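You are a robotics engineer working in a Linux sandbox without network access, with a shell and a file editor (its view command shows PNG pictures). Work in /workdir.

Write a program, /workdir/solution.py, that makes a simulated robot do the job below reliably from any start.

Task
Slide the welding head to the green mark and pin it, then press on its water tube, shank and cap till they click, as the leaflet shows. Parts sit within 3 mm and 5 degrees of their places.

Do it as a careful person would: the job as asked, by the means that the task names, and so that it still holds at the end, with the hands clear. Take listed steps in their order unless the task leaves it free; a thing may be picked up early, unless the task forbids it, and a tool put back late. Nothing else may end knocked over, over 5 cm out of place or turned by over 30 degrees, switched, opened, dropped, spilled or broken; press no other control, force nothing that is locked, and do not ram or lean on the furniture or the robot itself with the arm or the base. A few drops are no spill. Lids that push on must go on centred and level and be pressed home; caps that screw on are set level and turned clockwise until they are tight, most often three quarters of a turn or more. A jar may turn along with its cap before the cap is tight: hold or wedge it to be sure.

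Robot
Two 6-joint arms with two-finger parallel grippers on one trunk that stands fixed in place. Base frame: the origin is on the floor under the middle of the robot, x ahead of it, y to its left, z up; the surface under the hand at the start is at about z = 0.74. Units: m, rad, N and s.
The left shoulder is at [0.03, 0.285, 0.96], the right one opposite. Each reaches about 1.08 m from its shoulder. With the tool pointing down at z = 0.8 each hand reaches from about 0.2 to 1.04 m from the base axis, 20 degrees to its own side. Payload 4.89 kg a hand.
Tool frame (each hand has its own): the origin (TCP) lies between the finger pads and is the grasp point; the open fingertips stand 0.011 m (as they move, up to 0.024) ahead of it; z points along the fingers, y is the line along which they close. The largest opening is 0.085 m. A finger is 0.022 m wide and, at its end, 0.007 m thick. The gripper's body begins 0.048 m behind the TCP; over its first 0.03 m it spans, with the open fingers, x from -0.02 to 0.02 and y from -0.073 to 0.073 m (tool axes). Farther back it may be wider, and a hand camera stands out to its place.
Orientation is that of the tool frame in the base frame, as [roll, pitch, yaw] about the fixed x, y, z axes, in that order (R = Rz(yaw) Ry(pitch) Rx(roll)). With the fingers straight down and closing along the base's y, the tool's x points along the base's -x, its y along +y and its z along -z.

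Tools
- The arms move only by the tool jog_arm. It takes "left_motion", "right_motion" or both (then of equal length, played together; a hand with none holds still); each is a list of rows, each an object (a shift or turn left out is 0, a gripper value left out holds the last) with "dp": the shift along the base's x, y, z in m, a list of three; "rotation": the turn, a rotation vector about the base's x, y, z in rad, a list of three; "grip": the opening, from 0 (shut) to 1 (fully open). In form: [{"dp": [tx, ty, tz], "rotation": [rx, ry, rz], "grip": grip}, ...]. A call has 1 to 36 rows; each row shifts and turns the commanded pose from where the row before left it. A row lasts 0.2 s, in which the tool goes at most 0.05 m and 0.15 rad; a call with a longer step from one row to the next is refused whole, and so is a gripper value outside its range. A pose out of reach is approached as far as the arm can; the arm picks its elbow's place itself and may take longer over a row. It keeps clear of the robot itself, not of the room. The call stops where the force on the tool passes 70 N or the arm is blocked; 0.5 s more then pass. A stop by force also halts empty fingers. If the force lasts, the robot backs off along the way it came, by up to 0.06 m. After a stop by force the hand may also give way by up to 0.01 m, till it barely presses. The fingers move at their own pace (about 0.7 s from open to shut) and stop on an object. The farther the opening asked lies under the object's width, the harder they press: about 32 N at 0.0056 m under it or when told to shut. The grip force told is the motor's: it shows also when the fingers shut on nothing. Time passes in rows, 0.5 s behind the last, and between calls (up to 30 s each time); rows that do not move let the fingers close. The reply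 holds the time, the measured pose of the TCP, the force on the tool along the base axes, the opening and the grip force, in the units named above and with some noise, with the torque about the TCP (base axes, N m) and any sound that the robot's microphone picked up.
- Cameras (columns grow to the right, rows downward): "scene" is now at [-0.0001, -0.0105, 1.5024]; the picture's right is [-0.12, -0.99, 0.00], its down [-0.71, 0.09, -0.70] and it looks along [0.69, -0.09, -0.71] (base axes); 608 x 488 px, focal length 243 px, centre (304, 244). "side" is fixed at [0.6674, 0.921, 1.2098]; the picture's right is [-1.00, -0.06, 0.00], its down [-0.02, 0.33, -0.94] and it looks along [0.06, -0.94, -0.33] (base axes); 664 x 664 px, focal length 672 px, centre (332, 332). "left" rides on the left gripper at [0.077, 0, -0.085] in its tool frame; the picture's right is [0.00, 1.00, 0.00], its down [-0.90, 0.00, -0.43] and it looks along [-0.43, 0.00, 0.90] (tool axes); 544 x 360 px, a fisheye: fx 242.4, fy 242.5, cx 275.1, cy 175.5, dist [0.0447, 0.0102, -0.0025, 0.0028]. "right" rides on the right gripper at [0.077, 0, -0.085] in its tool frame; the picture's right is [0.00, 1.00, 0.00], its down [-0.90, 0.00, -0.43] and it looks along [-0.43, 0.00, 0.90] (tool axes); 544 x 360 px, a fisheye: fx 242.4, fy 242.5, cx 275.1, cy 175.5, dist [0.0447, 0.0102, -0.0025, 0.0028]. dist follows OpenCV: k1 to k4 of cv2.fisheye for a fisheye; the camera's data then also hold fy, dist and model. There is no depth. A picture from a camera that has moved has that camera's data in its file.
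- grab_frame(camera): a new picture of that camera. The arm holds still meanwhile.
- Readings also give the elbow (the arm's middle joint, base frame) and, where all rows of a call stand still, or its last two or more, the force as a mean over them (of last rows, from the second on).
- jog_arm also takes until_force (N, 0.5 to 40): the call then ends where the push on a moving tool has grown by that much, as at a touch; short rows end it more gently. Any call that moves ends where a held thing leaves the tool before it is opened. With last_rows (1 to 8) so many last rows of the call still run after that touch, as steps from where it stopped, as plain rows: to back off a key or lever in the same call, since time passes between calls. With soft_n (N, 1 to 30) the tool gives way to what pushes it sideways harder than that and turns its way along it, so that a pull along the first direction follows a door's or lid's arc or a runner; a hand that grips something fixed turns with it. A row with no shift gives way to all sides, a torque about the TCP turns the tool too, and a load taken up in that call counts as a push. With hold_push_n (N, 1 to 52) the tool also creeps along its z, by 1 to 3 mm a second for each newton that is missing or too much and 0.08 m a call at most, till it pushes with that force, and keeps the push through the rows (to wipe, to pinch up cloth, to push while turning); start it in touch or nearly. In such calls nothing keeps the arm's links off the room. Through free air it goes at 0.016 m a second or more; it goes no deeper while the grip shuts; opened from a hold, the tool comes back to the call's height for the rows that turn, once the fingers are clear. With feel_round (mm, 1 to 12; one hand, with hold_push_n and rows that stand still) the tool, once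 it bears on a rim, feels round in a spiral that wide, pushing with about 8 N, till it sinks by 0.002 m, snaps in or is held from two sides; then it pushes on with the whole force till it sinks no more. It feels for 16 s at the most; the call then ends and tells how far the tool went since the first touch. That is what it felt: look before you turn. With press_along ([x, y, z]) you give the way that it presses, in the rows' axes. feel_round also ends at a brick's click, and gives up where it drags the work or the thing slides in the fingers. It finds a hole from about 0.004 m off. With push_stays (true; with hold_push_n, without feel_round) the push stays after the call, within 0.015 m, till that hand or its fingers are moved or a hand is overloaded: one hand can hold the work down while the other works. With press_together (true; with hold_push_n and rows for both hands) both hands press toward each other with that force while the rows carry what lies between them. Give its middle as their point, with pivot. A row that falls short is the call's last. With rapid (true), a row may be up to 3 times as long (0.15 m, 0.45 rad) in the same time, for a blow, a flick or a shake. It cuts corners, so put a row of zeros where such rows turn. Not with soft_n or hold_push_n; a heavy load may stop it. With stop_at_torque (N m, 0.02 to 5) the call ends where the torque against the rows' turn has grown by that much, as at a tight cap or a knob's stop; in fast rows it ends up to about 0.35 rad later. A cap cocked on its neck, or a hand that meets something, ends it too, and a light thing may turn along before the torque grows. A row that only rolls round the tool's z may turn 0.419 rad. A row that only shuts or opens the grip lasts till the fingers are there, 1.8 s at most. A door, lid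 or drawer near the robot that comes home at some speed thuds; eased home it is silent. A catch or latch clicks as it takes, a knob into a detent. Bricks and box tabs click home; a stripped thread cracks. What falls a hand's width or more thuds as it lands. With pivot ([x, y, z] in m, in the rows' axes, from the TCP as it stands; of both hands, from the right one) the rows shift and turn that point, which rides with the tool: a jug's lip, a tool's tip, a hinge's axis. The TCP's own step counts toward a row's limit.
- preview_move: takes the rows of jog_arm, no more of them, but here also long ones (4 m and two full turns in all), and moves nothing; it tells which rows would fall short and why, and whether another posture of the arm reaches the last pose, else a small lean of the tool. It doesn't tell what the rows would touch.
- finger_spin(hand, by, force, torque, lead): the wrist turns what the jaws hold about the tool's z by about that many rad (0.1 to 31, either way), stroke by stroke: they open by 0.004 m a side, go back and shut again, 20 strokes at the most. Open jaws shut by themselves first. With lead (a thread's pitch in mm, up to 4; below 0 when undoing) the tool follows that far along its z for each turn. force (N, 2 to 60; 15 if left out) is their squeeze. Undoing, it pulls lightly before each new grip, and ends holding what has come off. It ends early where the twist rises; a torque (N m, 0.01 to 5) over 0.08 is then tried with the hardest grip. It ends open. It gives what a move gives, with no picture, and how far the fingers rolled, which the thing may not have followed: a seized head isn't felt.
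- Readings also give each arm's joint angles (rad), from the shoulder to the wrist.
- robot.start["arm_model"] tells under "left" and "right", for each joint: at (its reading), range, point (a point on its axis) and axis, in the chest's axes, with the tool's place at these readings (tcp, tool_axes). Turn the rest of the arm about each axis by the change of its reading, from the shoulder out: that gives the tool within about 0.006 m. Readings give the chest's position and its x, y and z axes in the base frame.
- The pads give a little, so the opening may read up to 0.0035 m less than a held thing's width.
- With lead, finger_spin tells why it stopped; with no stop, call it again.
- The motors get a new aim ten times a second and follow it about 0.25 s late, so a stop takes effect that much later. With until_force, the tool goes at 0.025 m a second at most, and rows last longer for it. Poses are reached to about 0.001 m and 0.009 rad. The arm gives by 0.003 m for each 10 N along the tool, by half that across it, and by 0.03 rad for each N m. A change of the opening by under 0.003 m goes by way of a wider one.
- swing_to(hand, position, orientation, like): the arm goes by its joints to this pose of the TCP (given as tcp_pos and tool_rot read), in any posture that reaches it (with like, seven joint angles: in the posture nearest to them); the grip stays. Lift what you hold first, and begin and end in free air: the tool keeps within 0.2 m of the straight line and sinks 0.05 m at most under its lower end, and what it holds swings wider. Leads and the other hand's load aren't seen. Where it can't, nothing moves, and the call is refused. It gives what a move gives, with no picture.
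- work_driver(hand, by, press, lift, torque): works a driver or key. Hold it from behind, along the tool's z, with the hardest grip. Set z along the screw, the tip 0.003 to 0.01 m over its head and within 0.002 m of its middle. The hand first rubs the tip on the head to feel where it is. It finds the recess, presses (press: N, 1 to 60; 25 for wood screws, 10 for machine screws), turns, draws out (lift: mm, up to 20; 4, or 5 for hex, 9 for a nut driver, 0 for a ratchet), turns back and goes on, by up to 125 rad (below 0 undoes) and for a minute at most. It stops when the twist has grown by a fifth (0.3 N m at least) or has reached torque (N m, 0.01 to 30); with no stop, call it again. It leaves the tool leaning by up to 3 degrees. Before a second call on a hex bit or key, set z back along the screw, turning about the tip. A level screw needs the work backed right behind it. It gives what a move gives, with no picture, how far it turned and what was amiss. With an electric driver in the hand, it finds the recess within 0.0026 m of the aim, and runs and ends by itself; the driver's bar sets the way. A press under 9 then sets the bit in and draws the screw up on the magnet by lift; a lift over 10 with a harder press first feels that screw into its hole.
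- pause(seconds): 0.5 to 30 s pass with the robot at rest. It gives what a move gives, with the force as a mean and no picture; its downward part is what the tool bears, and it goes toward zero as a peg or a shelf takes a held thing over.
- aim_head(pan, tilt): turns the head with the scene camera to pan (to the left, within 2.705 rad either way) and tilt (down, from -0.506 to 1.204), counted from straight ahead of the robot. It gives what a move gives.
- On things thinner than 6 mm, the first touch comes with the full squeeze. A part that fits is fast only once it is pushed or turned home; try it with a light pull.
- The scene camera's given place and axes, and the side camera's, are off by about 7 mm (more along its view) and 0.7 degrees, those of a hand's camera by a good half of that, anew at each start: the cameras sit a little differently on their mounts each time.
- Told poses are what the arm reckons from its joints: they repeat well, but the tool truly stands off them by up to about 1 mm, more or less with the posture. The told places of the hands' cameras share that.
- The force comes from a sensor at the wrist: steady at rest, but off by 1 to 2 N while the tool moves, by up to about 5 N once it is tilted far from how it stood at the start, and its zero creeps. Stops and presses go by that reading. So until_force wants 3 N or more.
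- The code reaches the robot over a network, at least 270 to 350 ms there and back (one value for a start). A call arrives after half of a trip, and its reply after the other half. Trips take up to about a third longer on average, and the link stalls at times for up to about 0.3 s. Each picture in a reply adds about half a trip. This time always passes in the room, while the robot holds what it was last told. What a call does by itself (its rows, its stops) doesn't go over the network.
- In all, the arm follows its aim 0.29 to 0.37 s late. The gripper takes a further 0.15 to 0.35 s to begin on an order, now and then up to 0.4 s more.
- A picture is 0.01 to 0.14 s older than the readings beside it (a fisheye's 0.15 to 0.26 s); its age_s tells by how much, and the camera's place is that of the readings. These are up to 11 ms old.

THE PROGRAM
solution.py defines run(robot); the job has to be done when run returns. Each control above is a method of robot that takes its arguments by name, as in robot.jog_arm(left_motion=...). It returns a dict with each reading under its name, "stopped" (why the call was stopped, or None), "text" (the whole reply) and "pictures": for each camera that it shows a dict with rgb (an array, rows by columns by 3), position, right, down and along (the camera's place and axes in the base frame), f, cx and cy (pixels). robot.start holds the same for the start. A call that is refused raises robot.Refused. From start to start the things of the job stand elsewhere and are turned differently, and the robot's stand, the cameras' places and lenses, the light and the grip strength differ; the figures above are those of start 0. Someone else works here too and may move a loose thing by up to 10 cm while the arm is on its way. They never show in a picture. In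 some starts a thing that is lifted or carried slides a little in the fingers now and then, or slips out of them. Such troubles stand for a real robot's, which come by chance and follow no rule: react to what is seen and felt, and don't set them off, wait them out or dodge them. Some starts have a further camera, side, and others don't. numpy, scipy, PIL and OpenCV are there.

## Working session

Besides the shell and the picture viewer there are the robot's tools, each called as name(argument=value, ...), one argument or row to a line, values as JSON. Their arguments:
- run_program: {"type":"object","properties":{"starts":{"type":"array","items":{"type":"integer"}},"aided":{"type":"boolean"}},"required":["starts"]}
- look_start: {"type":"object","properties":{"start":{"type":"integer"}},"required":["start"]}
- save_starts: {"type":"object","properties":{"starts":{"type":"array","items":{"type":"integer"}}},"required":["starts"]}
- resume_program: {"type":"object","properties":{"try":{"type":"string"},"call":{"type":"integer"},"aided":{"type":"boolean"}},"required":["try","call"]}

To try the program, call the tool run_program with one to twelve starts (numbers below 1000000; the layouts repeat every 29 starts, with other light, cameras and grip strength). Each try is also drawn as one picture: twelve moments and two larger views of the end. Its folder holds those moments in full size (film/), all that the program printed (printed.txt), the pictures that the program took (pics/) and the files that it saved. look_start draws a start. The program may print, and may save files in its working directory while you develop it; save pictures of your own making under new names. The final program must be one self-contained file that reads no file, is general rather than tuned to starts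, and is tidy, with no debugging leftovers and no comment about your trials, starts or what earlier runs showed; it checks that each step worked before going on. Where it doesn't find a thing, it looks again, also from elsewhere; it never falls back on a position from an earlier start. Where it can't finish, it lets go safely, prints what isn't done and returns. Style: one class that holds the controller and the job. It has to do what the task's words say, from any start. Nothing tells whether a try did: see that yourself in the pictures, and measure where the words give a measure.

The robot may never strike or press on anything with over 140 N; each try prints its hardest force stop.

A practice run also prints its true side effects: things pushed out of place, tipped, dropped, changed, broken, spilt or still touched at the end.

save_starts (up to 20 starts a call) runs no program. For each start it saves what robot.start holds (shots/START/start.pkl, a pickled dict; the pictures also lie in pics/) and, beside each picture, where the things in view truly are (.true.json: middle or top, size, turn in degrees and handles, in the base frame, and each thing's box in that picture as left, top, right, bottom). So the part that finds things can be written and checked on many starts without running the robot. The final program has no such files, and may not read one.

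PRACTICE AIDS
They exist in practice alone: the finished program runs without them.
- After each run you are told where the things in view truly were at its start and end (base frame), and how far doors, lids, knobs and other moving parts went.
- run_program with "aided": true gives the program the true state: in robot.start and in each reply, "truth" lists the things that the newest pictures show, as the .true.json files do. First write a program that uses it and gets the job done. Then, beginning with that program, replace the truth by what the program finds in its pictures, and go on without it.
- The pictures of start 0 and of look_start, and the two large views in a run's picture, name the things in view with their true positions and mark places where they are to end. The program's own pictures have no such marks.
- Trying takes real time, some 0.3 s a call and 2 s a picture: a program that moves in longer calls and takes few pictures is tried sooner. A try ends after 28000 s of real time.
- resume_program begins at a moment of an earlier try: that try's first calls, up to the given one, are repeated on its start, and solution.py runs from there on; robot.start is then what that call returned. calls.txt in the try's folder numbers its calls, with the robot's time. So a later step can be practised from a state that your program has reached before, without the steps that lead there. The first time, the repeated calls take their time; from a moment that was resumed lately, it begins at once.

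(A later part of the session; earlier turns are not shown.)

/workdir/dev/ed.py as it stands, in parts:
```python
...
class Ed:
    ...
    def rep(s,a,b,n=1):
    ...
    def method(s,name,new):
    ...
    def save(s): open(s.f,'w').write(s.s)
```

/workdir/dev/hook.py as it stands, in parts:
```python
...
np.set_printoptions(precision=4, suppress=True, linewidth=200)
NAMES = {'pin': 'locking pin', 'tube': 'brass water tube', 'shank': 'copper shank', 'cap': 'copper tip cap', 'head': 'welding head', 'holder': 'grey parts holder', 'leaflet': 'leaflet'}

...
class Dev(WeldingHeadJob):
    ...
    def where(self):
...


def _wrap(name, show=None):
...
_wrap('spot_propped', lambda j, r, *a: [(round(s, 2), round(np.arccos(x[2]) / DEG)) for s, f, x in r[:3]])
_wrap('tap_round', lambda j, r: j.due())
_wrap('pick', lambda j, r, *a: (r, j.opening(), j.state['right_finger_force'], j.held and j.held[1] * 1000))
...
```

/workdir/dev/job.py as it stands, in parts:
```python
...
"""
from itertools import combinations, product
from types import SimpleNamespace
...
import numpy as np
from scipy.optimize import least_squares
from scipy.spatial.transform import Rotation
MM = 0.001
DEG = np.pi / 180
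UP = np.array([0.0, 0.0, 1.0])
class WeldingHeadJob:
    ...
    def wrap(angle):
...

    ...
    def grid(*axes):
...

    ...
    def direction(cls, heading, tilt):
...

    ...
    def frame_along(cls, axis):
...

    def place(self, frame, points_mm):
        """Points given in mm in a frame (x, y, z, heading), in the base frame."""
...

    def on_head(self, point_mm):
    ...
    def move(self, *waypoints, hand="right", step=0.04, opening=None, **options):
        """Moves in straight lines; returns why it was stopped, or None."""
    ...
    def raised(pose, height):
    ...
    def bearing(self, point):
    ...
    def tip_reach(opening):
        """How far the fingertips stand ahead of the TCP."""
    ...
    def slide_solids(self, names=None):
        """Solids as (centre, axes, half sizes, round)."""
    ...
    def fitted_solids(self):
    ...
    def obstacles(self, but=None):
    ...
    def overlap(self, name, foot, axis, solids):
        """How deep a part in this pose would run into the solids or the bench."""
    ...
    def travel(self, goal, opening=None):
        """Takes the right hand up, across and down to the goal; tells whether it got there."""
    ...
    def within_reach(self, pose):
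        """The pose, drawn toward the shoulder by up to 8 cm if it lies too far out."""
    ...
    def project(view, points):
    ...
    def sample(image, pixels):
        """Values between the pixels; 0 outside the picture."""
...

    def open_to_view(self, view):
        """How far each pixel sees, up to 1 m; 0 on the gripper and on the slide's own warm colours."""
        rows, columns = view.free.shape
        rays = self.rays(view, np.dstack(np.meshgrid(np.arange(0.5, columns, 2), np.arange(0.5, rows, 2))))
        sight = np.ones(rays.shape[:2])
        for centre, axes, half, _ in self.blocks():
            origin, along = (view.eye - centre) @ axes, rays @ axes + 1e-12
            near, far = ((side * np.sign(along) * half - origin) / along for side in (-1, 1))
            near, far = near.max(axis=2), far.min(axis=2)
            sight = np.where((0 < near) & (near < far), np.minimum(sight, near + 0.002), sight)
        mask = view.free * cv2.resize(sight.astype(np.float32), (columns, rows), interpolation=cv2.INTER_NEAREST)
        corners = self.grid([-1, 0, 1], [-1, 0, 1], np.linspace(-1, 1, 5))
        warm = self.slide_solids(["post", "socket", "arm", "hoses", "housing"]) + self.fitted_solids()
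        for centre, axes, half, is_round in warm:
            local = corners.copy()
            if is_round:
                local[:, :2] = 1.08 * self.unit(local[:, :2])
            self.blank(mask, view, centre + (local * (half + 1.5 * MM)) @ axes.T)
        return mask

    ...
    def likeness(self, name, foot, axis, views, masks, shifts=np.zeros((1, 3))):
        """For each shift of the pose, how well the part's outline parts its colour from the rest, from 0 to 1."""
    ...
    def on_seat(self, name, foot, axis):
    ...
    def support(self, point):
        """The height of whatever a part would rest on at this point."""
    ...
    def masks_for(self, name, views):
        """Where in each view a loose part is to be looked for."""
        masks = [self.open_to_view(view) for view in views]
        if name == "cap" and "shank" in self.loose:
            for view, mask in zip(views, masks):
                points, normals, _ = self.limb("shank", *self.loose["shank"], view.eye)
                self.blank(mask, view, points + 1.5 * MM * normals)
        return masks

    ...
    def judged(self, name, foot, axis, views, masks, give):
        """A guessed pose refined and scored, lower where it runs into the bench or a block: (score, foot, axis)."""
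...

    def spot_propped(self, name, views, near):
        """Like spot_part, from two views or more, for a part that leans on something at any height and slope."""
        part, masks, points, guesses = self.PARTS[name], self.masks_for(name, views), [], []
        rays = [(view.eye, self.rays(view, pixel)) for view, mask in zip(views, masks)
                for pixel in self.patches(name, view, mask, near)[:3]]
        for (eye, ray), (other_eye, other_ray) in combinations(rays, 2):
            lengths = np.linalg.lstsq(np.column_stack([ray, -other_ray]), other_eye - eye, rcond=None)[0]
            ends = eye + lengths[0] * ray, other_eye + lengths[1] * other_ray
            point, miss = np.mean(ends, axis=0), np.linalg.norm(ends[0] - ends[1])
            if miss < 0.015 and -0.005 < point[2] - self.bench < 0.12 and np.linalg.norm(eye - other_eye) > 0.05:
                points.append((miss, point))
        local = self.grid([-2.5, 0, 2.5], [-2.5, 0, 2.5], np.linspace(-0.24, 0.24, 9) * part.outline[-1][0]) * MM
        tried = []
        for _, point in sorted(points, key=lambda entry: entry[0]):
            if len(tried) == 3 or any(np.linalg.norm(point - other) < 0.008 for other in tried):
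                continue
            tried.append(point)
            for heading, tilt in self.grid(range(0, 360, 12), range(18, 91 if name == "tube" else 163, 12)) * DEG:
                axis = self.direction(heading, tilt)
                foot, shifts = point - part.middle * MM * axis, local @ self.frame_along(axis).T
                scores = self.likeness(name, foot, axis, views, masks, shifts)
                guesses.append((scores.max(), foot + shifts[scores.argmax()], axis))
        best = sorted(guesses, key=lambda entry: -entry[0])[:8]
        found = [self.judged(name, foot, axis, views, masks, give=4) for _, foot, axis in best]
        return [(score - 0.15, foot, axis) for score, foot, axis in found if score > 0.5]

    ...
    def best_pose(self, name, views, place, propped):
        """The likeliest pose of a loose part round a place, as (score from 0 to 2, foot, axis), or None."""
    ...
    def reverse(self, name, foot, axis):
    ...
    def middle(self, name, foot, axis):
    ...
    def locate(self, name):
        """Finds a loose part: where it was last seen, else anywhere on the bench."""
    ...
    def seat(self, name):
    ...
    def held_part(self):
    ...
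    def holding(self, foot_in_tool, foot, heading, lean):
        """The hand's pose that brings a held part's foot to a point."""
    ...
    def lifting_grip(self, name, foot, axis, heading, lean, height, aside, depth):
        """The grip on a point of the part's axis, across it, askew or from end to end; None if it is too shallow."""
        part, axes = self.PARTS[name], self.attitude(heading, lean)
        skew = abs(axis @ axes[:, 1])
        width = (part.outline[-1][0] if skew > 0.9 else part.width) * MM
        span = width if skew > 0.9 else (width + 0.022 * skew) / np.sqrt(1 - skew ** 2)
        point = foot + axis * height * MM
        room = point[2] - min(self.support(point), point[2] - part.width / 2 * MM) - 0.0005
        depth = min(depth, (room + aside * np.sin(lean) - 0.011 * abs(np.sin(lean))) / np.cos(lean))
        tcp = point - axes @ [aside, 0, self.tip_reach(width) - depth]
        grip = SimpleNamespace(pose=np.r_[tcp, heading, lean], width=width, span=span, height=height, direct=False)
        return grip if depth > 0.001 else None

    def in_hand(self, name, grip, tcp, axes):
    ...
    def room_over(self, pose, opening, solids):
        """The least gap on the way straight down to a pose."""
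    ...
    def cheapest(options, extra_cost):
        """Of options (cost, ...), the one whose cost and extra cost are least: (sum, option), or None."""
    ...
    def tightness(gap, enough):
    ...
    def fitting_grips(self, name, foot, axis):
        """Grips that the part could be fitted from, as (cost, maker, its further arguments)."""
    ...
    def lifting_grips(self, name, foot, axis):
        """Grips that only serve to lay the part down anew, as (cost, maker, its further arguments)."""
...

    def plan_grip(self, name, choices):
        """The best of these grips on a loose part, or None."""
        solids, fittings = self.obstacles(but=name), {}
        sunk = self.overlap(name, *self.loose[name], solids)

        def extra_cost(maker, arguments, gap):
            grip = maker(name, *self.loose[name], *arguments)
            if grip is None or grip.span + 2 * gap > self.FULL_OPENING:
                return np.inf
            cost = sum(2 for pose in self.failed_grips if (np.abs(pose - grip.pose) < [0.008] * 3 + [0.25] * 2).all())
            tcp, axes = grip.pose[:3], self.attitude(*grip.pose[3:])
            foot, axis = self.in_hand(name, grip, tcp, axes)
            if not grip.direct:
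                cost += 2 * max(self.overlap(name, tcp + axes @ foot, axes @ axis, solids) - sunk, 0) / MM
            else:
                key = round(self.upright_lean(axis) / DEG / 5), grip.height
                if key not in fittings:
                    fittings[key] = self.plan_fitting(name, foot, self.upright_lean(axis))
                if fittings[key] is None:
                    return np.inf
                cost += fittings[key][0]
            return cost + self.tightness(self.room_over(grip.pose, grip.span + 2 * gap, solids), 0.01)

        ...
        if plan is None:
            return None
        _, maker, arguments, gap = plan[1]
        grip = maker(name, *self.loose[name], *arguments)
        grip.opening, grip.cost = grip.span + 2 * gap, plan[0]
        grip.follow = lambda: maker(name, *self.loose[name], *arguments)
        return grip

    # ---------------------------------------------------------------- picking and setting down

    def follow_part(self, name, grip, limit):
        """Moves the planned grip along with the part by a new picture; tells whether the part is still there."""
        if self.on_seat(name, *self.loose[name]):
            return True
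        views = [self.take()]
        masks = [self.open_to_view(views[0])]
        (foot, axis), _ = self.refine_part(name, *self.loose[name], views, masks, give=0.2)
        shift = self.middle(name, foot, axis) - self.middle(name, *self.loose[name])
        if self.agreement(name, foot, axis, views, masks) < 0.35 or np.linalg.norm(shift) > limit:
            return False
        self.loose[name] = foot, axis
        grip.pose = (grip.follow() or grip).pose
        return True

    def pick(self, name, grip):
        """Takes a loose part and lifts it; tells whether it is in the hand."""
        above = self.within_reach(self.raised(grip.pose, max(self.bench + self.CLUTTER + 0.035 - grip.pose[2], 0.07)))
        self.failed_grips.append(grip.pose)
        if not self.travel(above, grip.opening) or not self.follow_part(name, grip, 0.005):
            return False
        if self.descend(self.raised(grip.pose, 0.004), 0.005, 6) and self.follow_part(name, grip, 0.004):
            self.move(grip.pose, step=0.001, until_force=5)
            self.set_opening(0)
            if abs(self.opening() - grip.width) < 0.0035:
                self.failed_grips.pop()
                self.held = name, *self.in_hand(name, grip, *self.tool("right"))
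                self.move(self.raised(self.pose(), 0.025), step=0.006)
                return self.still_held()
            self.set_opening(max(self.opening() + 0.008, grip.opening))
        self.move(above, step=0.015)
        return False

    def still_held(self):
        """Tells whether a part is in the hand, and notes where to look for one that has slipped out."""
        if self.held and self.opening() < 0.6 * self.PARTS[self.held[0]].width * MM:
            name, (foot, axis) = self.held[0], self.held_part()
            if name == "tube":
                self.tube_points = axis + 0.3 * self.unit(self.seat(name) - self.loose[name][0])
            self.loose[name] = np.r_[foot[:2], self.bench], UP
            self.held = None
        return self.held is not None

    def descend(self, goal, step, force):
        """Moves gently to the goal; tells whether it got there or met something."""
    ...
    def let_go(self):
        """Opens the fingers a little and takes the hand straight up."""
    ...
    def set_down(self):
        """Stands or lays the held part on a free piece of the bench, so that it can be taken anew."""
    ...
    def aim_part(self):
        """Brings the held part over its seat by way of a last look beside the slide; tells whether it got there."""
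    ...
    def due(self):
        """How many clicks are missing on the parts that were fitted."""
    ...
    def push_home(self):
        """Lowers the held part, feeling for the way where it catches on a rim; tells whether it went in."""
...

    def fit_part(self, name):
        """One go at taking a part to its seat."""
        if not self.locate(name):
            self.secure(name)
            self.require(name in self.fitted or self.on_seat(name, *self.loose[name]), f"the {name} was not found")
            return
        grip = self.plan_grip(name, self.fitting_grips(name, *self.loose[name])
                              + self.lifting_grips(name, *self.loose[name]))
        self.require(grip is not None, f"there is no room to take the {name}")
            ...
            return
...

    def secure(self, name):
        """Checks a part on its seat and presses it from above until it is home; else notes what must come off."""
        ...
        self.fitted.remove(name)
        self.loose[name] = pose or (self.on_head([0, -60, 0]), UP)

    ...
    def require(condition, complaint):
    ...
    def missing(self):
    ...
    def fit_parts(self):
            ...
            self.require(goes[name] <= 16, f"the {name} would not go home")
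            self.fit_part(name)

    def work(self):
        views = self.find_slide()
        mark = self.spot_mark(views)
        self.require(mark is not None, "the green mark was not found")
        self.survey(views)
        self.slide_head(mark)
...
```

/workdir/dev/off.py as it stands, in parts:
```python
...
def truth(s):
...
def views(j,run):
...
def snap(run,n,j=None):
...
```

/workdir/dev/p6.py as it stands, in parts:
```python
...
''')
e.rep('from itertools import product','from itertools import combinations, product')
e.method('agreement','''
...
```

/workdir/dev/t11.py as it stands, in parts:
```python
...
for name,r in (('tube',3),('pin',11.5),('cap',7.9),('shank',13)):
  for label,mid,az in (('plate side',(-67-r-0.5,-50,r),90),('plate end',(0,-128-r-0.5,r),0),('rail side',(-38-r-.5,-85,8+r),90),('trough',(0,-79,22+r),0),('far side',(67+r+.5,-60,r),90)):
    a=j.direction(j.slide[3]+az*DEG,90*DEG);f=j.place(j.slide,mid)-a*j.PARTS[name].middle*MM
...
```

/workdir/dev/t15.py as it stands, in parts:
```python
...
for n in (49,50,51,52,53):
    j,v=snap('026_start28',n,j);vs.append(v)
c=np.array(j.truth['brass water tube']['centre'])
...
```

View /workdir/v/a.png

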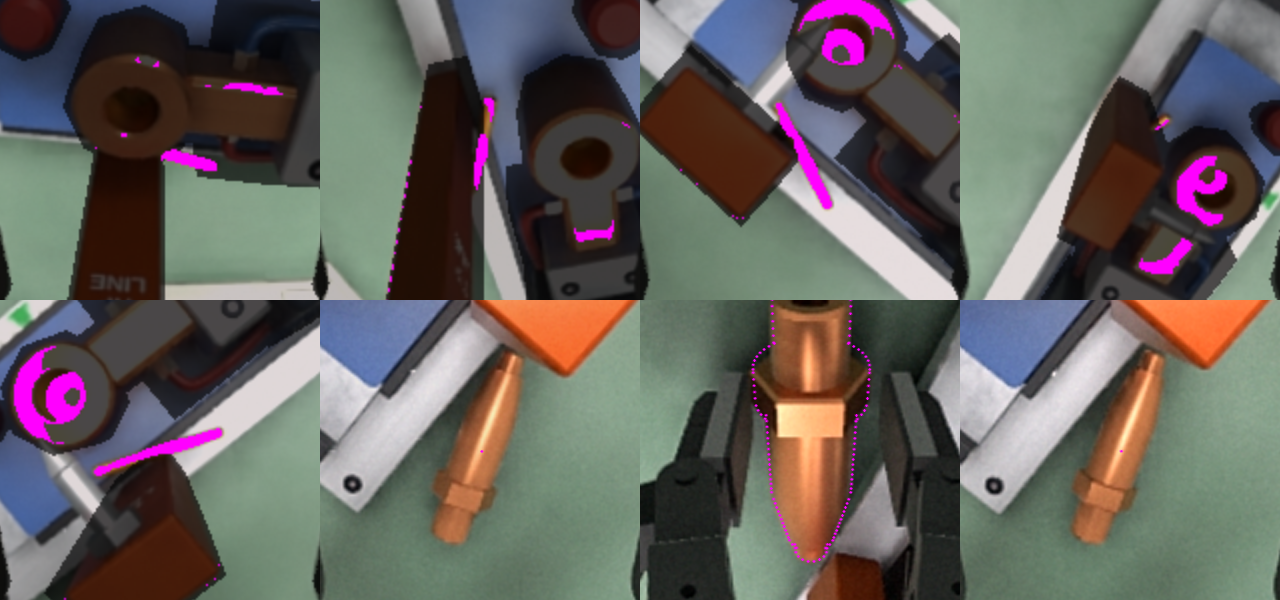

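```bash
cd /workdir/dev; cp job.py job_v5.py; cat > p8.py <<'E'
from ed import Ed
e=Ed()
e.rep('from itertools import combinations, product','from itertools import product')
e.rep('from scipy.optimize','from scipy import ndimage\nfrom scipy.optimize')
e.method('spot_propped','''
    def lumps(self, name, views, masks, near):
        """Centres of the two largest lumps of space round a place that have the part's colour from several sides."""
        steps, votes = np.arange(-0.09, 0.091, 0.002), 0
        cells = np.stack(np.meshgrid(near[0] + steps, near[1] + steps, self.bench + np.arange(0.002, 0.11, 0.002)), -1)
        for view, mask in zip(views, masks):
            pixels = self.project(view, cells)
            seen = self.sample(mask, pixels) > np.linalg.norm(cells - view.eye, axis=-1)
            votes = votes + seen * np.where(self.sample(view.maps[self.PARTS[name].colour], pixels) > 0.3, 1, -1)
        weights = np.where(votes >= 2, votes, 0) ** 2
        labels, count = ndimage.label(ndimage.binary_dilation(weights))
        sums = ndimage.sum(weights, labels, range(1, count + 1))
        return [np.average(cells[labels == index + 1], axis=0, weights=weights[labels == index + 1])
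                for index in np.argsort(-sums)[:2] if sums[index] > 100]

    def spot_propped(self, name, views, near):
        """Like spot_part, from two views or more, for a part that leans on something at any height and slope."""
        part, masks, guesses = self.PARTS[name], self.masks_for(name, views), []
        local = self.grid([-2.5, 0, 2.5], [-2.5, 0, 2.5], np.linspace(-0.24, 0.24, 9) * part.outline[-1][0]) * MM
        for point in self.lumps(name, views, masks, near):
            for heading, tilt in self.grid(range(0, 360, 12), range(6, 91 if name == "tube" else 175, 12)) * DEG:
                axis = self.direction(heading, tilt)
                foot, shifts = point - part.middle * MM * axis, local @ self.frame_along(axis).T
                scores = self.likeness(name, foot, axis, views, masks, shifts)
                guesses.append((scores.max(), foot + shifts[scores.argmax()], axis))
        best = sorted(guesses, key=lambda entry: -entry[0])[:8]
        found = [self.judged(name, foot, axis, views, masks, give=4) for _, foot, axis in best]
        return [(score - 0.1, foot, axis) for score, foot, axis in found if score > 0.5]
''')
e.rep('''    def open_to_view(self, view):''','''    def open_to_view(self, view, name):''')
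e.rep('''        warm = self.slide_solids(["post", "socket", "arm", "hoses", "housing"]) + self.fitted_solids()
''','''        warm = self.slide_solids(["post", "socket", "arm", "housing"] + ["hoses"] * (name == "pin"))
        warm += self.fitted_solids()
''')
e.rep("masks = [self.open_to_view(view) for view in views]","masks = [self.open_to_view(view, name) for view in views]")
e.rep("masks = [self.open_to_view(views[0])]","masks = [self.open_to_view(views[0], name)]")
e.rep('''        grip = SimpleNamespace(pose=np.r_[tcp, heading, lean], width=width, span=span, height=height, direct=False)
        return grip if depth > 0.001 else None
''','''        wider = [(foot + axis * level * MM - tcp) @ axes for level, radius, _ in part.outline if radius > width / MM / 1.9]
        if depth < 0.001 or any(abs(x) < 0.014 and z < self.tip_reach(width) + 0.005 for x, _, z in wider):
            return None
        return SimpleNamespace(pose=np.r_[tcp, heading, lean], width=width, span=span, height=height, direct=False)
''')
e.rep('''            cost = sum(2 for pose in self.failed_grips if (np.abs(pose - grip.pose) < [0.008] * 3 + [0.25] * 2).all())
''','''            cost = self.distrust(grip.pose)
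''')
e.rep('''    def plan_grip(self, name, choices):''','''    def distrust(self, pose):
        """The cost of a pose like those that have failed before."""
        return sum(2 for failed in self.failed_grips if (np.abs(failed - pose) < [0.008] * 3 + [0.25] * 2).all())

    def plan_grip(self, name, choices):''')
e.rep('''    # ---------------------------------------------------------------- picking and setting down
''','''    def plan_drag(self, name):
        """How the shut fingertips could draw a part toward the open bench: (cost, pose, shift), or None."""
        part, (foot, axis), solids = self.PARTS[name], self.loose[name], self.obstacles(but=name)
        length, ahead, azimuth = part.outline[-1][0], self.bearing(foot), np.arctan2(axis[1], axis[0])
        tops = [foot + (axis * height + UP * part.width / 2) * MM for height in part.lifts]
        if abs(axis[2]) > 0.7:
            tops = [foot + axis * length * MM * (axis[2] > 0)]
        away = (self.middle(name, foot, axis) - self.place(self.slide, [-130, -170, 0])) * [1, 1, 0]
        sunk, options = self.overlap(name, foot, axis, solids), []
        for turn, way in product(np.arange(0, 360, 45) * DEG, (0.05, 0.025)):
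            shift = way * self.turn(azimuth + turn)[:, 0]
            gain = np.linalg.norm(away) - np.linalg.norm(away + shift)
            if gain < 0 or any(self.overlap(name, foot + shift * share, axis, solids) > sunk + 0.008
                               for share in (0.5, 1)):
                continue
            for top, quarter, lean in product(tops, range(4), np.arange(-45, 46, 15) * DEG):
                heading = ahead + self.wrap(azimuth + quarter * np.pi / 2 - ahead)
                pose = self.holding([0.011 * np.sign(lean), 0, self.tip_reach(0)], top, heading, lean)
                cost = 12 - 50 * gain + 2 * abs(np.sin(turn)) + abs(lean) + abs(heading - ahead) / 2
                options.append((cost + self.distrust(pose), pose, np.r_[shift, 0, 0]))
        plan = self.cheapest(options, lambda pose, shift: self.tightness(
            min(self.room_over(pose + shift * share, 0, solids) for share in (0, 0.5, 1)), 0.005))
        return plan and (plan[0], *plan[1][1:])

    # ---------------------------------------------------------------- picking and setting down

    def over(self, pose):
        return self.within_reach(self.raised(pose, max(self.bench + self.CLUTTER + 0.035 - pose[2], 0.07)))

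    def drag(self, name, pose, shift):
        """Bears lightly on a loose part with the shut fingertips and draws it along."""
        self.failed_grips.append(pose)
        if not self.travel(self.over(pose), 0.0):
            return
        if self.descend(self.raised(pose, 0.012), 0.005, 6) and not self.descend(self.raised(pose, -0.012), 0.002, 3):
            pressed = self.raised(self.pose(), -0.0015)
            self.move(pressed, pressed + shift, step=0.004, until_force=15)
            self.loose[name] = self.loose[name][0] + (self.pose() - pressed)[:3], self.loose[name][1]
        self.move(self.over(self.pose()), step=0.015)
''')
e.rep('''        above = self.within_reach(self.raised(grip.pose, max(self.bench + self.CLUTTER + 0.035 - grip.pose[2], 0.07)))
''','''        above = self.over(grip.pose)
''')
e.rep("self.loose[name] = np.r_[foot[:2], self.bench], UP","self.loose[name] = np.r_[foot[:2], self.support(foot)], UP")
e.method('fit_part','''
    def take_part(self, name):
        """Picks a located part up, or drags it to where there is more room; returns the grip that holds it, or None."""
        pose = self.loose[name]
        grip = self.plan_grip(name, self.fitting_grips(name, *pose) + self.lifting_grips(name, *pose))
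        drag = None if self.on_seat(name, *pose) or (grip and grip.cost < 10) else self.plan_drag(name)
        self.require(grip or drag, f"there is no room to take the {name}")
        if drag and (grip is None or drag[0] < grip.cost):
            self.drag(name, *drag[1:])
        elif self.pick(name, grip):
            return grip
        return None

    def fit_part(self, name):
        """One go at taking a part to its seat."""
        if not self.locate(name):
            self.secure(name)
            self.require(name in self.fitted or self.on_seat(name, *self.loose[name]), f"the {name} was not found")
            return
        grip, went_in = self.take_part(name), False
        for attempt in range(2 if grip and grip.direct else 0):
            if not self.aim_part():
                break
            went_in = self.push_home()
            if went_in or not self.still_held():
                self.let_go()
                break
            clear = self.on_head([0, 0, self.PARTS[name].entry + 15])[2] - self.held_part()[0][2]
            self.move(self.raised(self.pose(), clear), step=0.005)
            if not self.still_held():
                break
            if name == "tube" and attempt == 1:
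                self.held = name, *self.reverse(*self.held)
        if self.still_held():
            self.set_down()
        elif went_in or np.linalg.norm((self.loose[name][0] - self.seat(name))[:2]) < 0.02:
            self.secure(name)
''')
e.rep("self.loose[name] = pose or (self.on_head([0, -60, 0]), UP)","self.loose[name] = pose or (self.on_head([0, -35, 40]), UP)")
e.rep('''            self.fit_part(name)

    def work''','''            self.fit_part(name)
            bare = "shank" in self.missing() and not self.on_seat("shank", *self.loose.get("shank", (0, 0 * UP)))
            if bare and "tube" in self.fitted and self.due() > 0:
                self.fitted.remove("tube")
                self.secure("tube")

    def work''')
e.save()
e=Ed('hook.py')
e.rep("_wrap('tap_round'","_wrap('plan_drag', lambda j, r, n: r and 'cost %.1f head %.0f lean %.0f shift %s' % (r[0], r[1][3] / DEG, r[1][4] / DEG, (r[2][:2] * 1000).round()))\n_wrap('drag', lambda j, r, *a: j.pose())\n_wrap('tap_round'")
e.save()
E
python3 p8.py; cat > t16.py <<'E'
from off import *
j=None;vs=[]
for n in (49,50,51,52,53):
    j,v=snap('026_start28',n,j);vs.append(v)
c=np.array(j.truth['brass water tube']['centre']);t0=time.time()
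print([p-c for p in j.lumps('tube',vs,j.masks_for('tube',vs),c+0.03)],time.time()-t0)
s,f,a=j.best_pose('tube',vs,c+0.02,True);print(s,f+a*.034-c,a,time.time()-t0)
j.loose['tube']=(f,a);t0=time.time();d=j.plan_drag('tube');print(d and (d[0],(d[1][:3]-j.slide[:3])*1000,d[1][3:]/DEG,d[2]),time.time()-t0)
for name,r in (('tube',3),('pin',11.5),('cap',7.9),('shank',13)):
  for label,mid,az in (('plate side',(-67-r-0.5,-50,r),90),('plate end',(0,-128-r-0.5,r),0),('rail side',(-38-r-.5,-85,8+r),90),('trough',(0,-79,22+r),0),('far side',(67+r+.5,-60,r),90),('by post',(35,0,39.5+r),90),('by hose',(-33,10,39.5+r),90),('behind post',(67+r+.5,10,r),90),('left of post',(47+r,70,8+r),90)):
    a=j.direction(j.slide[3]+az*DEG,90*DEG);f=j.place(j.slide,mid)-a*j.PARTS[name].middle*MM
    j.loose={name:(f,a)};j.fitted=list(j.PARTS)[:list(j.PARTS).index(name)];p=(f,a);t0=time.time()
    g=j.plan_grip(name,j.fitting_grips(name,*p)+j.lifting_grips(name,*p));t1=time.time();d=j.plan_drag(name)
    print(name,label,g and (g.direct,(g.pose[3:]/DEG).round(),round(float(g.cost),1)),round(t1-t0),'drag',d and (round(float(d[0]),1),(d[1][3:]/DEG).round(),(d[2][:2]*1000).round()),round(time.time()-t1))
E
python3 t16.py | sed 's/array//g'
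```

```text
[([ 0.0067,  0.016 , -0.0121]), ([-0.0067, -0.0147,  0.0065])] 0.3915095329284668
1.3907835389577023 [ 0.0068  0.0159 -0.0121] [0.0111 0.1043 0.9945] 6.080123662948608
None 0.8563623428344727
tube plate side (False, ([0., 0.]), 13.2) 13 drag (12.7, ([  0., -15.]), ([  0., -50.])) 2
tube plate end (False, ([90.,  0.]), 13.3) 12 drag (12.6, ([ 90., -15.]), ([-50.,  -0.])) 2
tube rail side (False, ([45.,  0.]), 21.4) 13 drag None 4
tube trough (False, ([90.,  0.]), 7.7) 4 drag (10.5, ([0., 0.]), ([-50.,  -0.])) 0
tube far side None 12 drag (13.8, ([ 0., 15.]), ([  0., -50.])) 3
tube by post (False, ([-90., -60.]), 14.9) 12 drag (11.6, ([90., 45.]), ([  0., -50.])) 1
tube by hose None 12 drag None 6
tube behind post None 13 drag None 5
tube left of post None 13 drag None 3
pin plate side (False, ([0., 0.]), 7.0) 2 drag (10.2, ([0., 0.]), ([  0., -50.])) 0
pin plate end (False, ([90.,  0.]), 7.1) 1 drag (9.9, ([0., 0.]), ([-50.,  -0.])) 0
pin rail side (False, ([45., 15.]), 8.2) 2 drag (11.1, ([  0., -15.]), ([  0., -50.])) 0
pin trough (False, ([90.,  0.]), 7.2) 1 drag (10.5, ([0., 0.]), ([-50.,  -0.])) 0
pin far side (False, ([0., 0.]), 7.2) 1 drag (11.6, ([  0., -15.]), ([  0., -50.])) 0
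pin by post (False, ([-45., -60.]), 20.7) 4 drag None 0
pin by hose None 4 drag None 1
pin behind post None 4 drag None 0
pin left of post None 4 drag None 0
cap plate side (False, ([0., 0.]), 7.6) 2 drag (10.2, ([0., 0.]), ([  0., -50.])) 0
cap plate end (False, ([90.,  0.]), 7.7) 2 drag (9.9, ([0., 0.]), ([-50.,  -0.])) 0
cap rail side (False, ([ 0., 15.]), 14.9) 6 drag (11.3, ([  0., -15.]), ([  0., -50.])) 0
cap trough (False, ([90.,  0.]), 8.9) 4 drag (10.6, ([90.,  0.]), ([-50.,  -0.])) 0
cap far side (False, ([  0., -15.]), 7.8) 3 drag (11.8, ([90., 15.]), ([  0., -50.])) 0
cap by post None 6 drag None 1
cap by hose None 6 drag None 1
cap behind post None 6 drag None 1
cap left of post (False, ([  0., -15.]), 11.1) 6 drag None 1
shank plate side (False, ([-90., -45.]), 11.2) 7 drag (10.2, ([0., 0.]), ([  0., -50.])) 0
shank plate end (False, ([0., 0.]), 10.6) 6 drag (9.9, ([0., 0.]), ([-50.,  -0.])) 0
shank rail side (False, ([-135.,  -60.]), 26.6) 6 drag (11.0, ([90.,  0.]), ([  0., -50.])) 0
shank trough (False, ([-45.,   0.]), 37.7) 6 drag (10.5, ([0., 0.]), ([-50.,  -0.])) 0
shank far side (False, ([90., 15.]), 9.5) 5 drag (11.6, ([  0., -15.]), ([  0., -50.])) 0
shank by post (False, ([-45., -60.]), 19.7) 6 drag None 1
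shank by hose None 6 drag (14.3, ([ 90., -30.]), ([-35., -35.])) 1
shank behind post (False, ([-45., -60.]), 32.5) 6 drag None 1
shank left of post None 6 drag (19.7, ([  0., -30.]), ([ 18., -18.])) 1
```

```bash
cd /workdir; ls dev; wc -l dev/job.py; sed -n 1,330p dev/job.py
```

```text
__pycache__
b2.sh
base.py
brief.sh
cal005.npy
cam.py
e1.py
e2.py
e3.py
e4.py
e5.py
e6.py
e7.py
e8.py
ed.py
g1.py
g2.py
g3.py
g4.py
g5.py
g6.py
go.sh
hook.py
job.py
job_v0.py
job_v1.py
job_v2.py
job_v3.py
job_v4.py
job_v5.py
mk.sh
mont.py
off.py
p1.py
p2.py
p3.py
p4.py
p5.py
p6.py
p7.py
p8.py
sab.py
seg.sh
stat1.py
t1.py
t10.py
t11.py
t12.py
t13.py
t14.py
t15.py
t16.py
t2.py
t3.py
t4.py
t5.py
t6.py
t7.py
t8.py
t9.py
x1.py
x2.py
x3.py
x_go.py
x_go2.py
1754 dev/job.py
"""Lines up the welding head, pins it, and fits its water tube, shank and cap.

The right hand looks and fits the parts; the left hand slides the head. Tables of sizes are in mm, all else is in m.
The slide's frame has its origin on the bench under the tip line, x toward the post and y toward the knob.
A pose of a hand is (x, y, z, heading, lean): the fingers close level and lean forward along the heading.
A pose of a part is (foot, axis): the middle of its lower end and the direction to its upper end.
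"""
from itertools import product
from types import SimpleNamespace

import cv2
import numpy as np
from scipy import ndimage
from scipy.optimize import least_squares
from scipy.spatial.transform import Rotation

MM = 0.001
DEG = np.pi / 180
UP = np.array([0.0, 0.0, 1.0])


class WeldingHeadJob:
    BENCH_Z = 0.74
    BENCH_COLOUR = np.array([124.0, 150.0, 128.0])
    CLUTTER = 0.108
    PLAIN = 1.5
    FULL_OPENING = 0.085

    # outline: (height, radius, colour from there up); grips: heights at which the fingertips cross it for fitting;
    # lifts: heights at which it may be taken only to be laid down elsewhere;
    # seat: where the foot ends, from the socket's axis; entry: height of the foot where it first meets its mate;
    # sunk: how much of it does not show once it is there; press: the push that takes it home, in N;
    # rests: the tilts, in degrees, at which it can come to rest on a level surface.
    PARTS = {
        "pin": SimpleNamespace(
            outline=[(0, 0, "steel"), (0, 3, "steel"), (2, 5, "steel"), (29, 5, "red"), (29, 11.5, "red"),
                     (48, 11.5, "red"), (51, 8.5, "red"), (51, 0, None)],
            colour="red", width=23, middle=39, grips=(34, 39), lifts=(39,), rests=(0, 90, 180),
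            seat=(-22, -45, 10.5), entry=39.5, sunk=28.8, press=6, clicks=False),
        "tube": SimpleNamespace(
            outline=[(0, 0, "brass"), (0, 2, "brass"), (1, 3, "brass"), (67, 3, "brass"), (68, 2, "brass"),
                     (68, 0, None)],
            colour="brass", width=6, middle=34, grips=(38, 46, 54), lifts=(34, 20, 48, 6, 62), rests=(0, 90),
            seat=(0, 0, 60), entry=81, sunk=27, press=7, clicks=True),
        "shank": SimpleNamespace(
            outline=[(0, 0, "copper"), (0, 8.3, "copper"), (1, 9.3, "copper"), (19, 9.3, "hex"), (19, 14.8, "hex"),
                     (29, 14.8, "hex"), (29, 12.2, "copper"), (64, 12.2, "copper"), (87, 7.8, "copper"),
                     (87, 5.8, "copper"), (96, 5.5, "copper"), (97, 4.5, "copper"), (97, 0, None)],
            colour="copper", width=24.5, middle=45, grips=(38, 46, 54), lifts=(45, 60), rests=(0, 93),
            seat=(0, 0, 62), entry=128, sunk=31, press=12, clicks=True),
        "cap": SimpleNamespace(
            outline=[(0, 0, "copper"), (0, 7.8, "copper"), (12, 7.9, "copper"), (15, 7.3, "copper"),
                     (17.5, 5.8, "copper"), (19.2, 3.9, "copper"), (20, 2.2, "copper"), (20, 0, None)],
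            colour="copper", width=16, middle=9, grips=(4.5, 7), lifts=(7,), rests=(0, 90, 117),
            seat=(0, 0, 149), entry=159, sunk=3, press=12, clicks=True),
    }

    # name: (x range, y range, z range, round, rides on the carriage)
    SOLIDS = {
        "plate": ((-67, 67), (-128, 267), (0, 8), False, False),
        "rail": ((-38, 38), (-108, 248), (0, 22), False, False),
        "right stop": ((-38, 38), (-109, -99), (0, 35), False, False),
        "left stop": ((-38, 38), (238, 248), (0, 35), False, False),
        "post": ((48, 66), (-15, 15), (0, 178), False, False),
        "pointer": ((18, 48), (-5, 5), (155, 165), False, False),
        "carriage": ((-46, 46), (-60, 160), (0, 39.5), False, True),
        "socket": ((-22, 22), (-22, 22), (39, 81), True, True),
        "arm": ((-13, 13), (15, 62), (50, 76), False, True),
        "hoses": ((-36, 36), (32, 95), (39, 68), False, True),
        "clamp": ((-26, 26), (61, 92), (39, 85), False, True),
        "housing": ((-38, 38), (92, 160), (39, 108), False, True),
        "knob": ((-13, 13), (112, 138), (108, 142), True, True),
    }
    # (x, y, z, radius, rides on the carriage)
    SCREWS = np.array([(-58, 257.5, 8.5, 4.7, 0), (-58, -118, 8.5, 4.7, 0), (58, 257.5, 8.5, 4.7, 0),
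                       (58, -118, 8.5, 4.7, 0), (16, 76.5, 84.7, 4.8, 1), (-16, 76.5, 84.7, 4.8, 1)])
    WALLS = [(1560, 0, 0), (0, -1630, 0)]
    MARK = np.array([-58.0, -0.4, 8.5])
    HOLDER = np.array([70.0, 28.0, 25.0])
    HOLDER_FLOOR = 6
    LEAFLET_WIDTH, LEAFLET_LENGTH, LEAFLET_LEAN = 420, 302, 28 * DEG

    def __init__(self, robot):
        self.robot = robot
        self.state = robot.start
        self.clicks = 0
        self.mount = np.zeros(6)
        self.slide = None
        self.offset = 0.05
        self.holder = None
        self.leaflet = None
        self.keep_off = []
        self.loose = {}
        self.fitted = []
        self.held = None
        self.tube_points = UP
        self.failed_grips = []
        self.at_mark = False
        picture = robot.start["pictures"]["right"]
        tcp, axes = self.tool("right")
        self.camera_place = (np.array(picture["position"]) - tcp) @ axes
        self.camera_along = np.array(picture["along"]) @ axes
        self.arm = self.measure_arm(robot.start)

    # ---------------------------------------------------------------- geometry

    @staticmethod
    def unit(vector):
        return vector / np.maximum(np.linalg.norm(vector, axis=-1, keepdims=True), 1e-12)

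    @staticmethod
    def wrap(angle):
        return (angle + np.pi) % (2 * np.pi) - np.pi

    @staticmethod
    def grid(*axes):
        return np.array(list(product(*axes)), float)

    @staticmethod
    def turn(heading):
        c, s = np.cos(heading), np.sin(heading)
        return np.array([[c, -s, 0], [s, c, 0], [0, 0, 1]])

    @classmethod
    def attitude(cls, heading, lean):
        c, s = np.cos(lean), np.sin(lean)
        return cls.turn(heading) @ np.array([[-c, 0, s], [0, 1, 0], [-s, 0, -c]])

    @classmethod
    def direction(cls, heading, tilt):
        return np.array([np.sin(tilt) * np.cos(heading), np.sin(tilt) * np.sin(heading), np.cos(tilt)])

    @classmethod
    def frame_along(cls, axis):
        side = cls.unit(np.cross(axis, [1.0, 0, 0] if abs(axis[2]) > 0.7 else UP))
        return np.column_stack([side, np.cross(axis, side), axis])

    def place(self, frame, points_mm):
        """Points given in mm in a frame (x, y, z, heading), in the base frame."""
        return frame[:3] + np.asarray(points_mm, float) * MM @ self.turn(frame[3]).T

    def on_head(self, point_mm):
        return self.place(self.slide, np.add(point_mm, [0, self.offset / MM, 0]))

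    @property
    def bench(self):
        return self.BENCH_Z if self.slide is None else self.slide[2]

    # ---------------------------------------------------------------- robot

    def call(self, control, **arguments):
        reply = getattr(self.robot, control)(**arguments)
        self.state = {**self.state, **reply}
        for line in reply["text"].splitlines():
            if line.startswith("heard:"):
                self.clicks += line.count("snap") - line.count("pop")
        return reply

    def jog(self, hand, rows, **options):
        return self.call("jog_arm", **{hand + "_motion": rows}, **options)["stopped"]

    def tool(self, hand):
        return (np.array(self.state[hand + "_tcp_pos"], float),
                Rotation.from_euler("xyz", self.state[hand + "_tool_rot"]).as_matrix())

    def pose(self, hand="right"):
        tcp, axes = self.tool(hand)
        ahead = self.bearing(tcp) if hand == "right" else 0.0
        heading = ahead + self.wrap(np.arctan2(-axes[0, 1], axes[1, 1]) - ahead)
        return np.array([*tcp, heading, np.arctan2(axes[:, 2] @ self.turn(heading)[:, 0], -axes[2, 2])])

    def opening(self, hand="right"):
        return self.state[hand + "_grip_width"]

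    def set_opening(self, opening, hand="right"):
        self.jog(hand, [{"grip": float(np.clip(opening / self.FULL_OPENING, 0, 1))}])

    def rows(self, hand, waypoints, step, eased=True):
        """Rows that lead from the hand's measured pose through the waypoints."""
        tcp, axes = self.tool(hand)
        start, rows = self.pose(hand), []
        for goal in waypoints:
            change = goal - start
            count = max(np.linalg.norm(change[:3]) / step, np.hypot(*change[3:]) / 0.14, 1e-3)
            weights = np.ones(int(np.ceil(count)))
            if eased and count > 1.5:
                weights = np.r_[0.5, weights[1:], 0.5]
            for share in np.cumsum(weights) / weights.sum():
                pose = start + share * change
                new_axes = self.attitude(*pose[3:])
                rows.append({"dp": (pose[:3] - tcp).tolist(),
                             "rotation": Rotation.from_matrix(new_axes @ axes.T).as_rotvec().tolist()})
                tcp, axes = pose[:3], new_axes
            rows.append({})
            start = goal
        return rows[:-1]

    def move(self, *waypoints, hand="right", step=0.04, opening=None, **options):
        """Moves in straight lines; returns why it was stopped, or None."""
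        rows = self.rows(hand, waypoints, step, eased="until_force" not in options)
        if opening is not None:
            rows[0]["grip"] = float(np.clip(opening / self.FULL_OPENING, 0, 1))
        for first in range(0, len(rows), 36):
            stopped = self.jog(hand, rows[first:first + 36], **options)
            if stopped:
                return stopped
        return None

    @staticmethod
    def raised(pose, height):
        return pose + [0, 0, height, 0, 0]

    # ---------------------------------------------------------------- reach and clearance

    def measure_arm(self, start):
        model = start["arm_model"]["right"]
        point, axis = np.array(model["point"]), np.array(model["axis"])
        side = axis[1]
        flat = point - np.outer(point @ side, side)
        along = np.array(model["tool_axes"])[2]
        return SimpleNamespace(
            base=point[0] + start["chest position"], upper=np.linalg.norm(flat[3] - flat[1]),
            fore=np.linalg.norm(flat[4] - flat[3]), sideways=(point[5] - point[0]) @ side,
            wrist=abs((point[6] - point[5]) @ axis[5]), hand=(model["tcp"] - point[5]) @ along)

    def bearing(self, point):
        return np.arctan2(point[1] - self.arm.base[1], point[0] - self.arm.base[0])

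    def arm_spheres(self, pose):
        """Spheres (x, y, z, radius) round the right wrist and forearm, or None where the pose is out of reach."""
        arm = self.arm
        along = self.attitude(*pose[3:])[:, 2]
        wrist = pose[:3] - arm.hand * along
        radius = np.linalg.norm((wrist - arm.base)[:2])
        if radius < 0.3:
            return None
        swing = self.bearing(wrist) - np.arcsin(arm.sideways / radius)
        ahead, side = self.turn(swing).T[:2]
        knuckle = wrist - arm.wrist * self.unit(np.cross(along, side))
        end = knuckle - arm.sideways * side
        span = np.linalg.norm(end - arm.base)
        if not 0.25 < span < arm.upper + arm.fore - 0.008 or abs(pose[3] - swing) > 152 * DEG:
            return None
        line = (end - arm.base) / span
        foot = (arm.upper ** 2 - arm.fore ** 2 + span ** 2) / (2 * span)
        elbow = arm.base + foot * line + np.sqrt(arm.upper ** 2 - foot ** 2) * np.cross(line, side)
        centres = [wrist, wrist + 0.05 * along, knuckle, (wrist + knuckle) / 2, (knuckle + end) / 2]
        centres += list(np.linspace(end, elbow, 6))
        return np.column_stack([centres, np.full(len(centres), 0.055)])

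    @staticmethod
    def tip_reach(opening):
        """How far the fingertips stand ahead of the TCP."""
        return (np.sqrt(57.15 ** 2 - (opening / MM / 2 - 6.2) ** 2) - 33.1) * MM

    def hand_spheres(self, opening):
        """Spheres (x, y, z, radius) that fill the gripper, in the tool frame."""
        gap, tip = opening / MM / 2, self.tip_reach(opening) / MM
        spheres = []
        for side in (-1, 1):
            spheres += [(x, side * (gap + 3.5), tip - back, 3.5)
                        for x in (-8, -2.7, 2.7, 8) for back in np.linspace(3, 35, 7)]
            spheres += [(x, side * (gap + 9), tip - back, 4.5) for x in (-4, 4) for back in np.linspace(11, 35, 5)]
            for share in np.linspace(0, 1, 6):
                inner = (1 - share) * np.array([gap + 7, tip - 44]) + share * np.array([13, -85])
                outer = (1 - share) * np.array([gap + 27, tip - 50]) + share * np.array([62, tip - 99])
                spheres += [(x, side * inner[0], inner[1], 7.5) for x in (-12, 0, 12)]
                spheres += [(x, side * outer[0], outer[1], 8) for x in (-7, 7)]
            spheres += [(0, side * (gap + 17), tip - 47, 9), (0, side * 10, -61, 13), (0, side * 26, -82, 16)]
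        spheres += [(0, 0, z, 39) for z in (-125, -150, -175)] + [(x, 0, -108, 16) for x in (-24, 24)]
        spheres += [(-43, y, z, 15) for y in (-8, 8) for z in (-92, -113)]
        camera = self.camera_place / MM - 13 * self.camera_along
        spheres += [(*camera, 25), (*(camera + [40, 0, -125]) / 2, 10)]
        return np.array(spheres) * MM

    def part_spheres(self, name, foot, axis):
        outline = np.array([row[:2] for row in self.PARTS[name].outline], float) * MM
        heights = np.linspace(0.003, outline[-1, 0] - 0.003, 12)
        radii = np.minimum(np.interp(heights, *outline[1:-1].T), np.minimum(heights, heights[::-1]))
        return np.column_stack([foot + np.outer(heights, axis), radii])

    def slide_solids(self, names=None):
        """Solids as (centre, axes, half sizes, round)."""
        solids = []
        for name in names or self.SOLIDS:
            *ranges, is_round, rides = self.SOLIDS[name]
            centre = np.mean(ranges, axis=1) + [0, rides * self.offset / MM, 0]
            solids.append((self.place(self.slide, centre), self.turn(self.slide[3]),
                           np.ptp(ranges, axis=1) / 2 * MM, is_round))
        return solids

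    def part_solids(self, name, foot, axis):
        outline = self.PARTS[name].outline
        return [(foot + axis * (low + high) / 2 * MM, self.frame_along(axis),
                 np.array([max(lower, upper)] * 2 + [(high - low) / 2]) * MM, True)
                for (low, lower, _), (high, upper, _) in zip(outline, outline[1:]) if high > low]

    def fitted_solids(self):
        return [solid for name in self.fitted for solid in self.part_solids(name, self.seat(name), UP)]

    def holder_solids(self):
        if self.holder is None:
            return []
        half = self.HOLDER * [1, 1, 0.5]
        return [(self.place(self.holder, [0, 0, half[2]]), self.turn(self.holder[3]), half * MM, False)]

    def blocks(self):
        """The solids that fill their boxes, and so hide and bear whatever lies beside them."""
        return self.slide_solids(["plate", "rail", "right stop", "left stop", "carriage"]) + self.holder_solids()

    def fixed_solids(self):
        solids = self.slide_solids() + self.fitted_solids() + self.holder_solids() + self.keep_off
        if self.leaflet is not None:
            axes = self.turn(self.leaflet[3]) @ Rotation.from_rotvec([0, self.LEAFLET_LEAN, 0]).as_matrix()
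            half = np.array([60, self.LEAFLET_WIDTH / 2, self.LEAFLET_LENGTH / 2]) * MM
            solids.append((self.leaflet[:3] + axes @ (half * [1, 0, 1]), axes, half, False))
        return solids

    def walls(self):
        return [(self.place(self.slide, centre), self.turn(self.slide[3]), np.ones(3), False) for centre in self.WALLS]

    def loose_solids(self, but=None):
        return [solid for name, pose in self.loose.items() if name != but and not (self.held and name == self.held[0])
                for solid in self.part_solids(name, *pose)]

    def obstacles(self, but=None):
        return self.fixed_solids() + self.walls() + self.loose_solids(but)

    @staticmethod
    def distances(points, solids):
```

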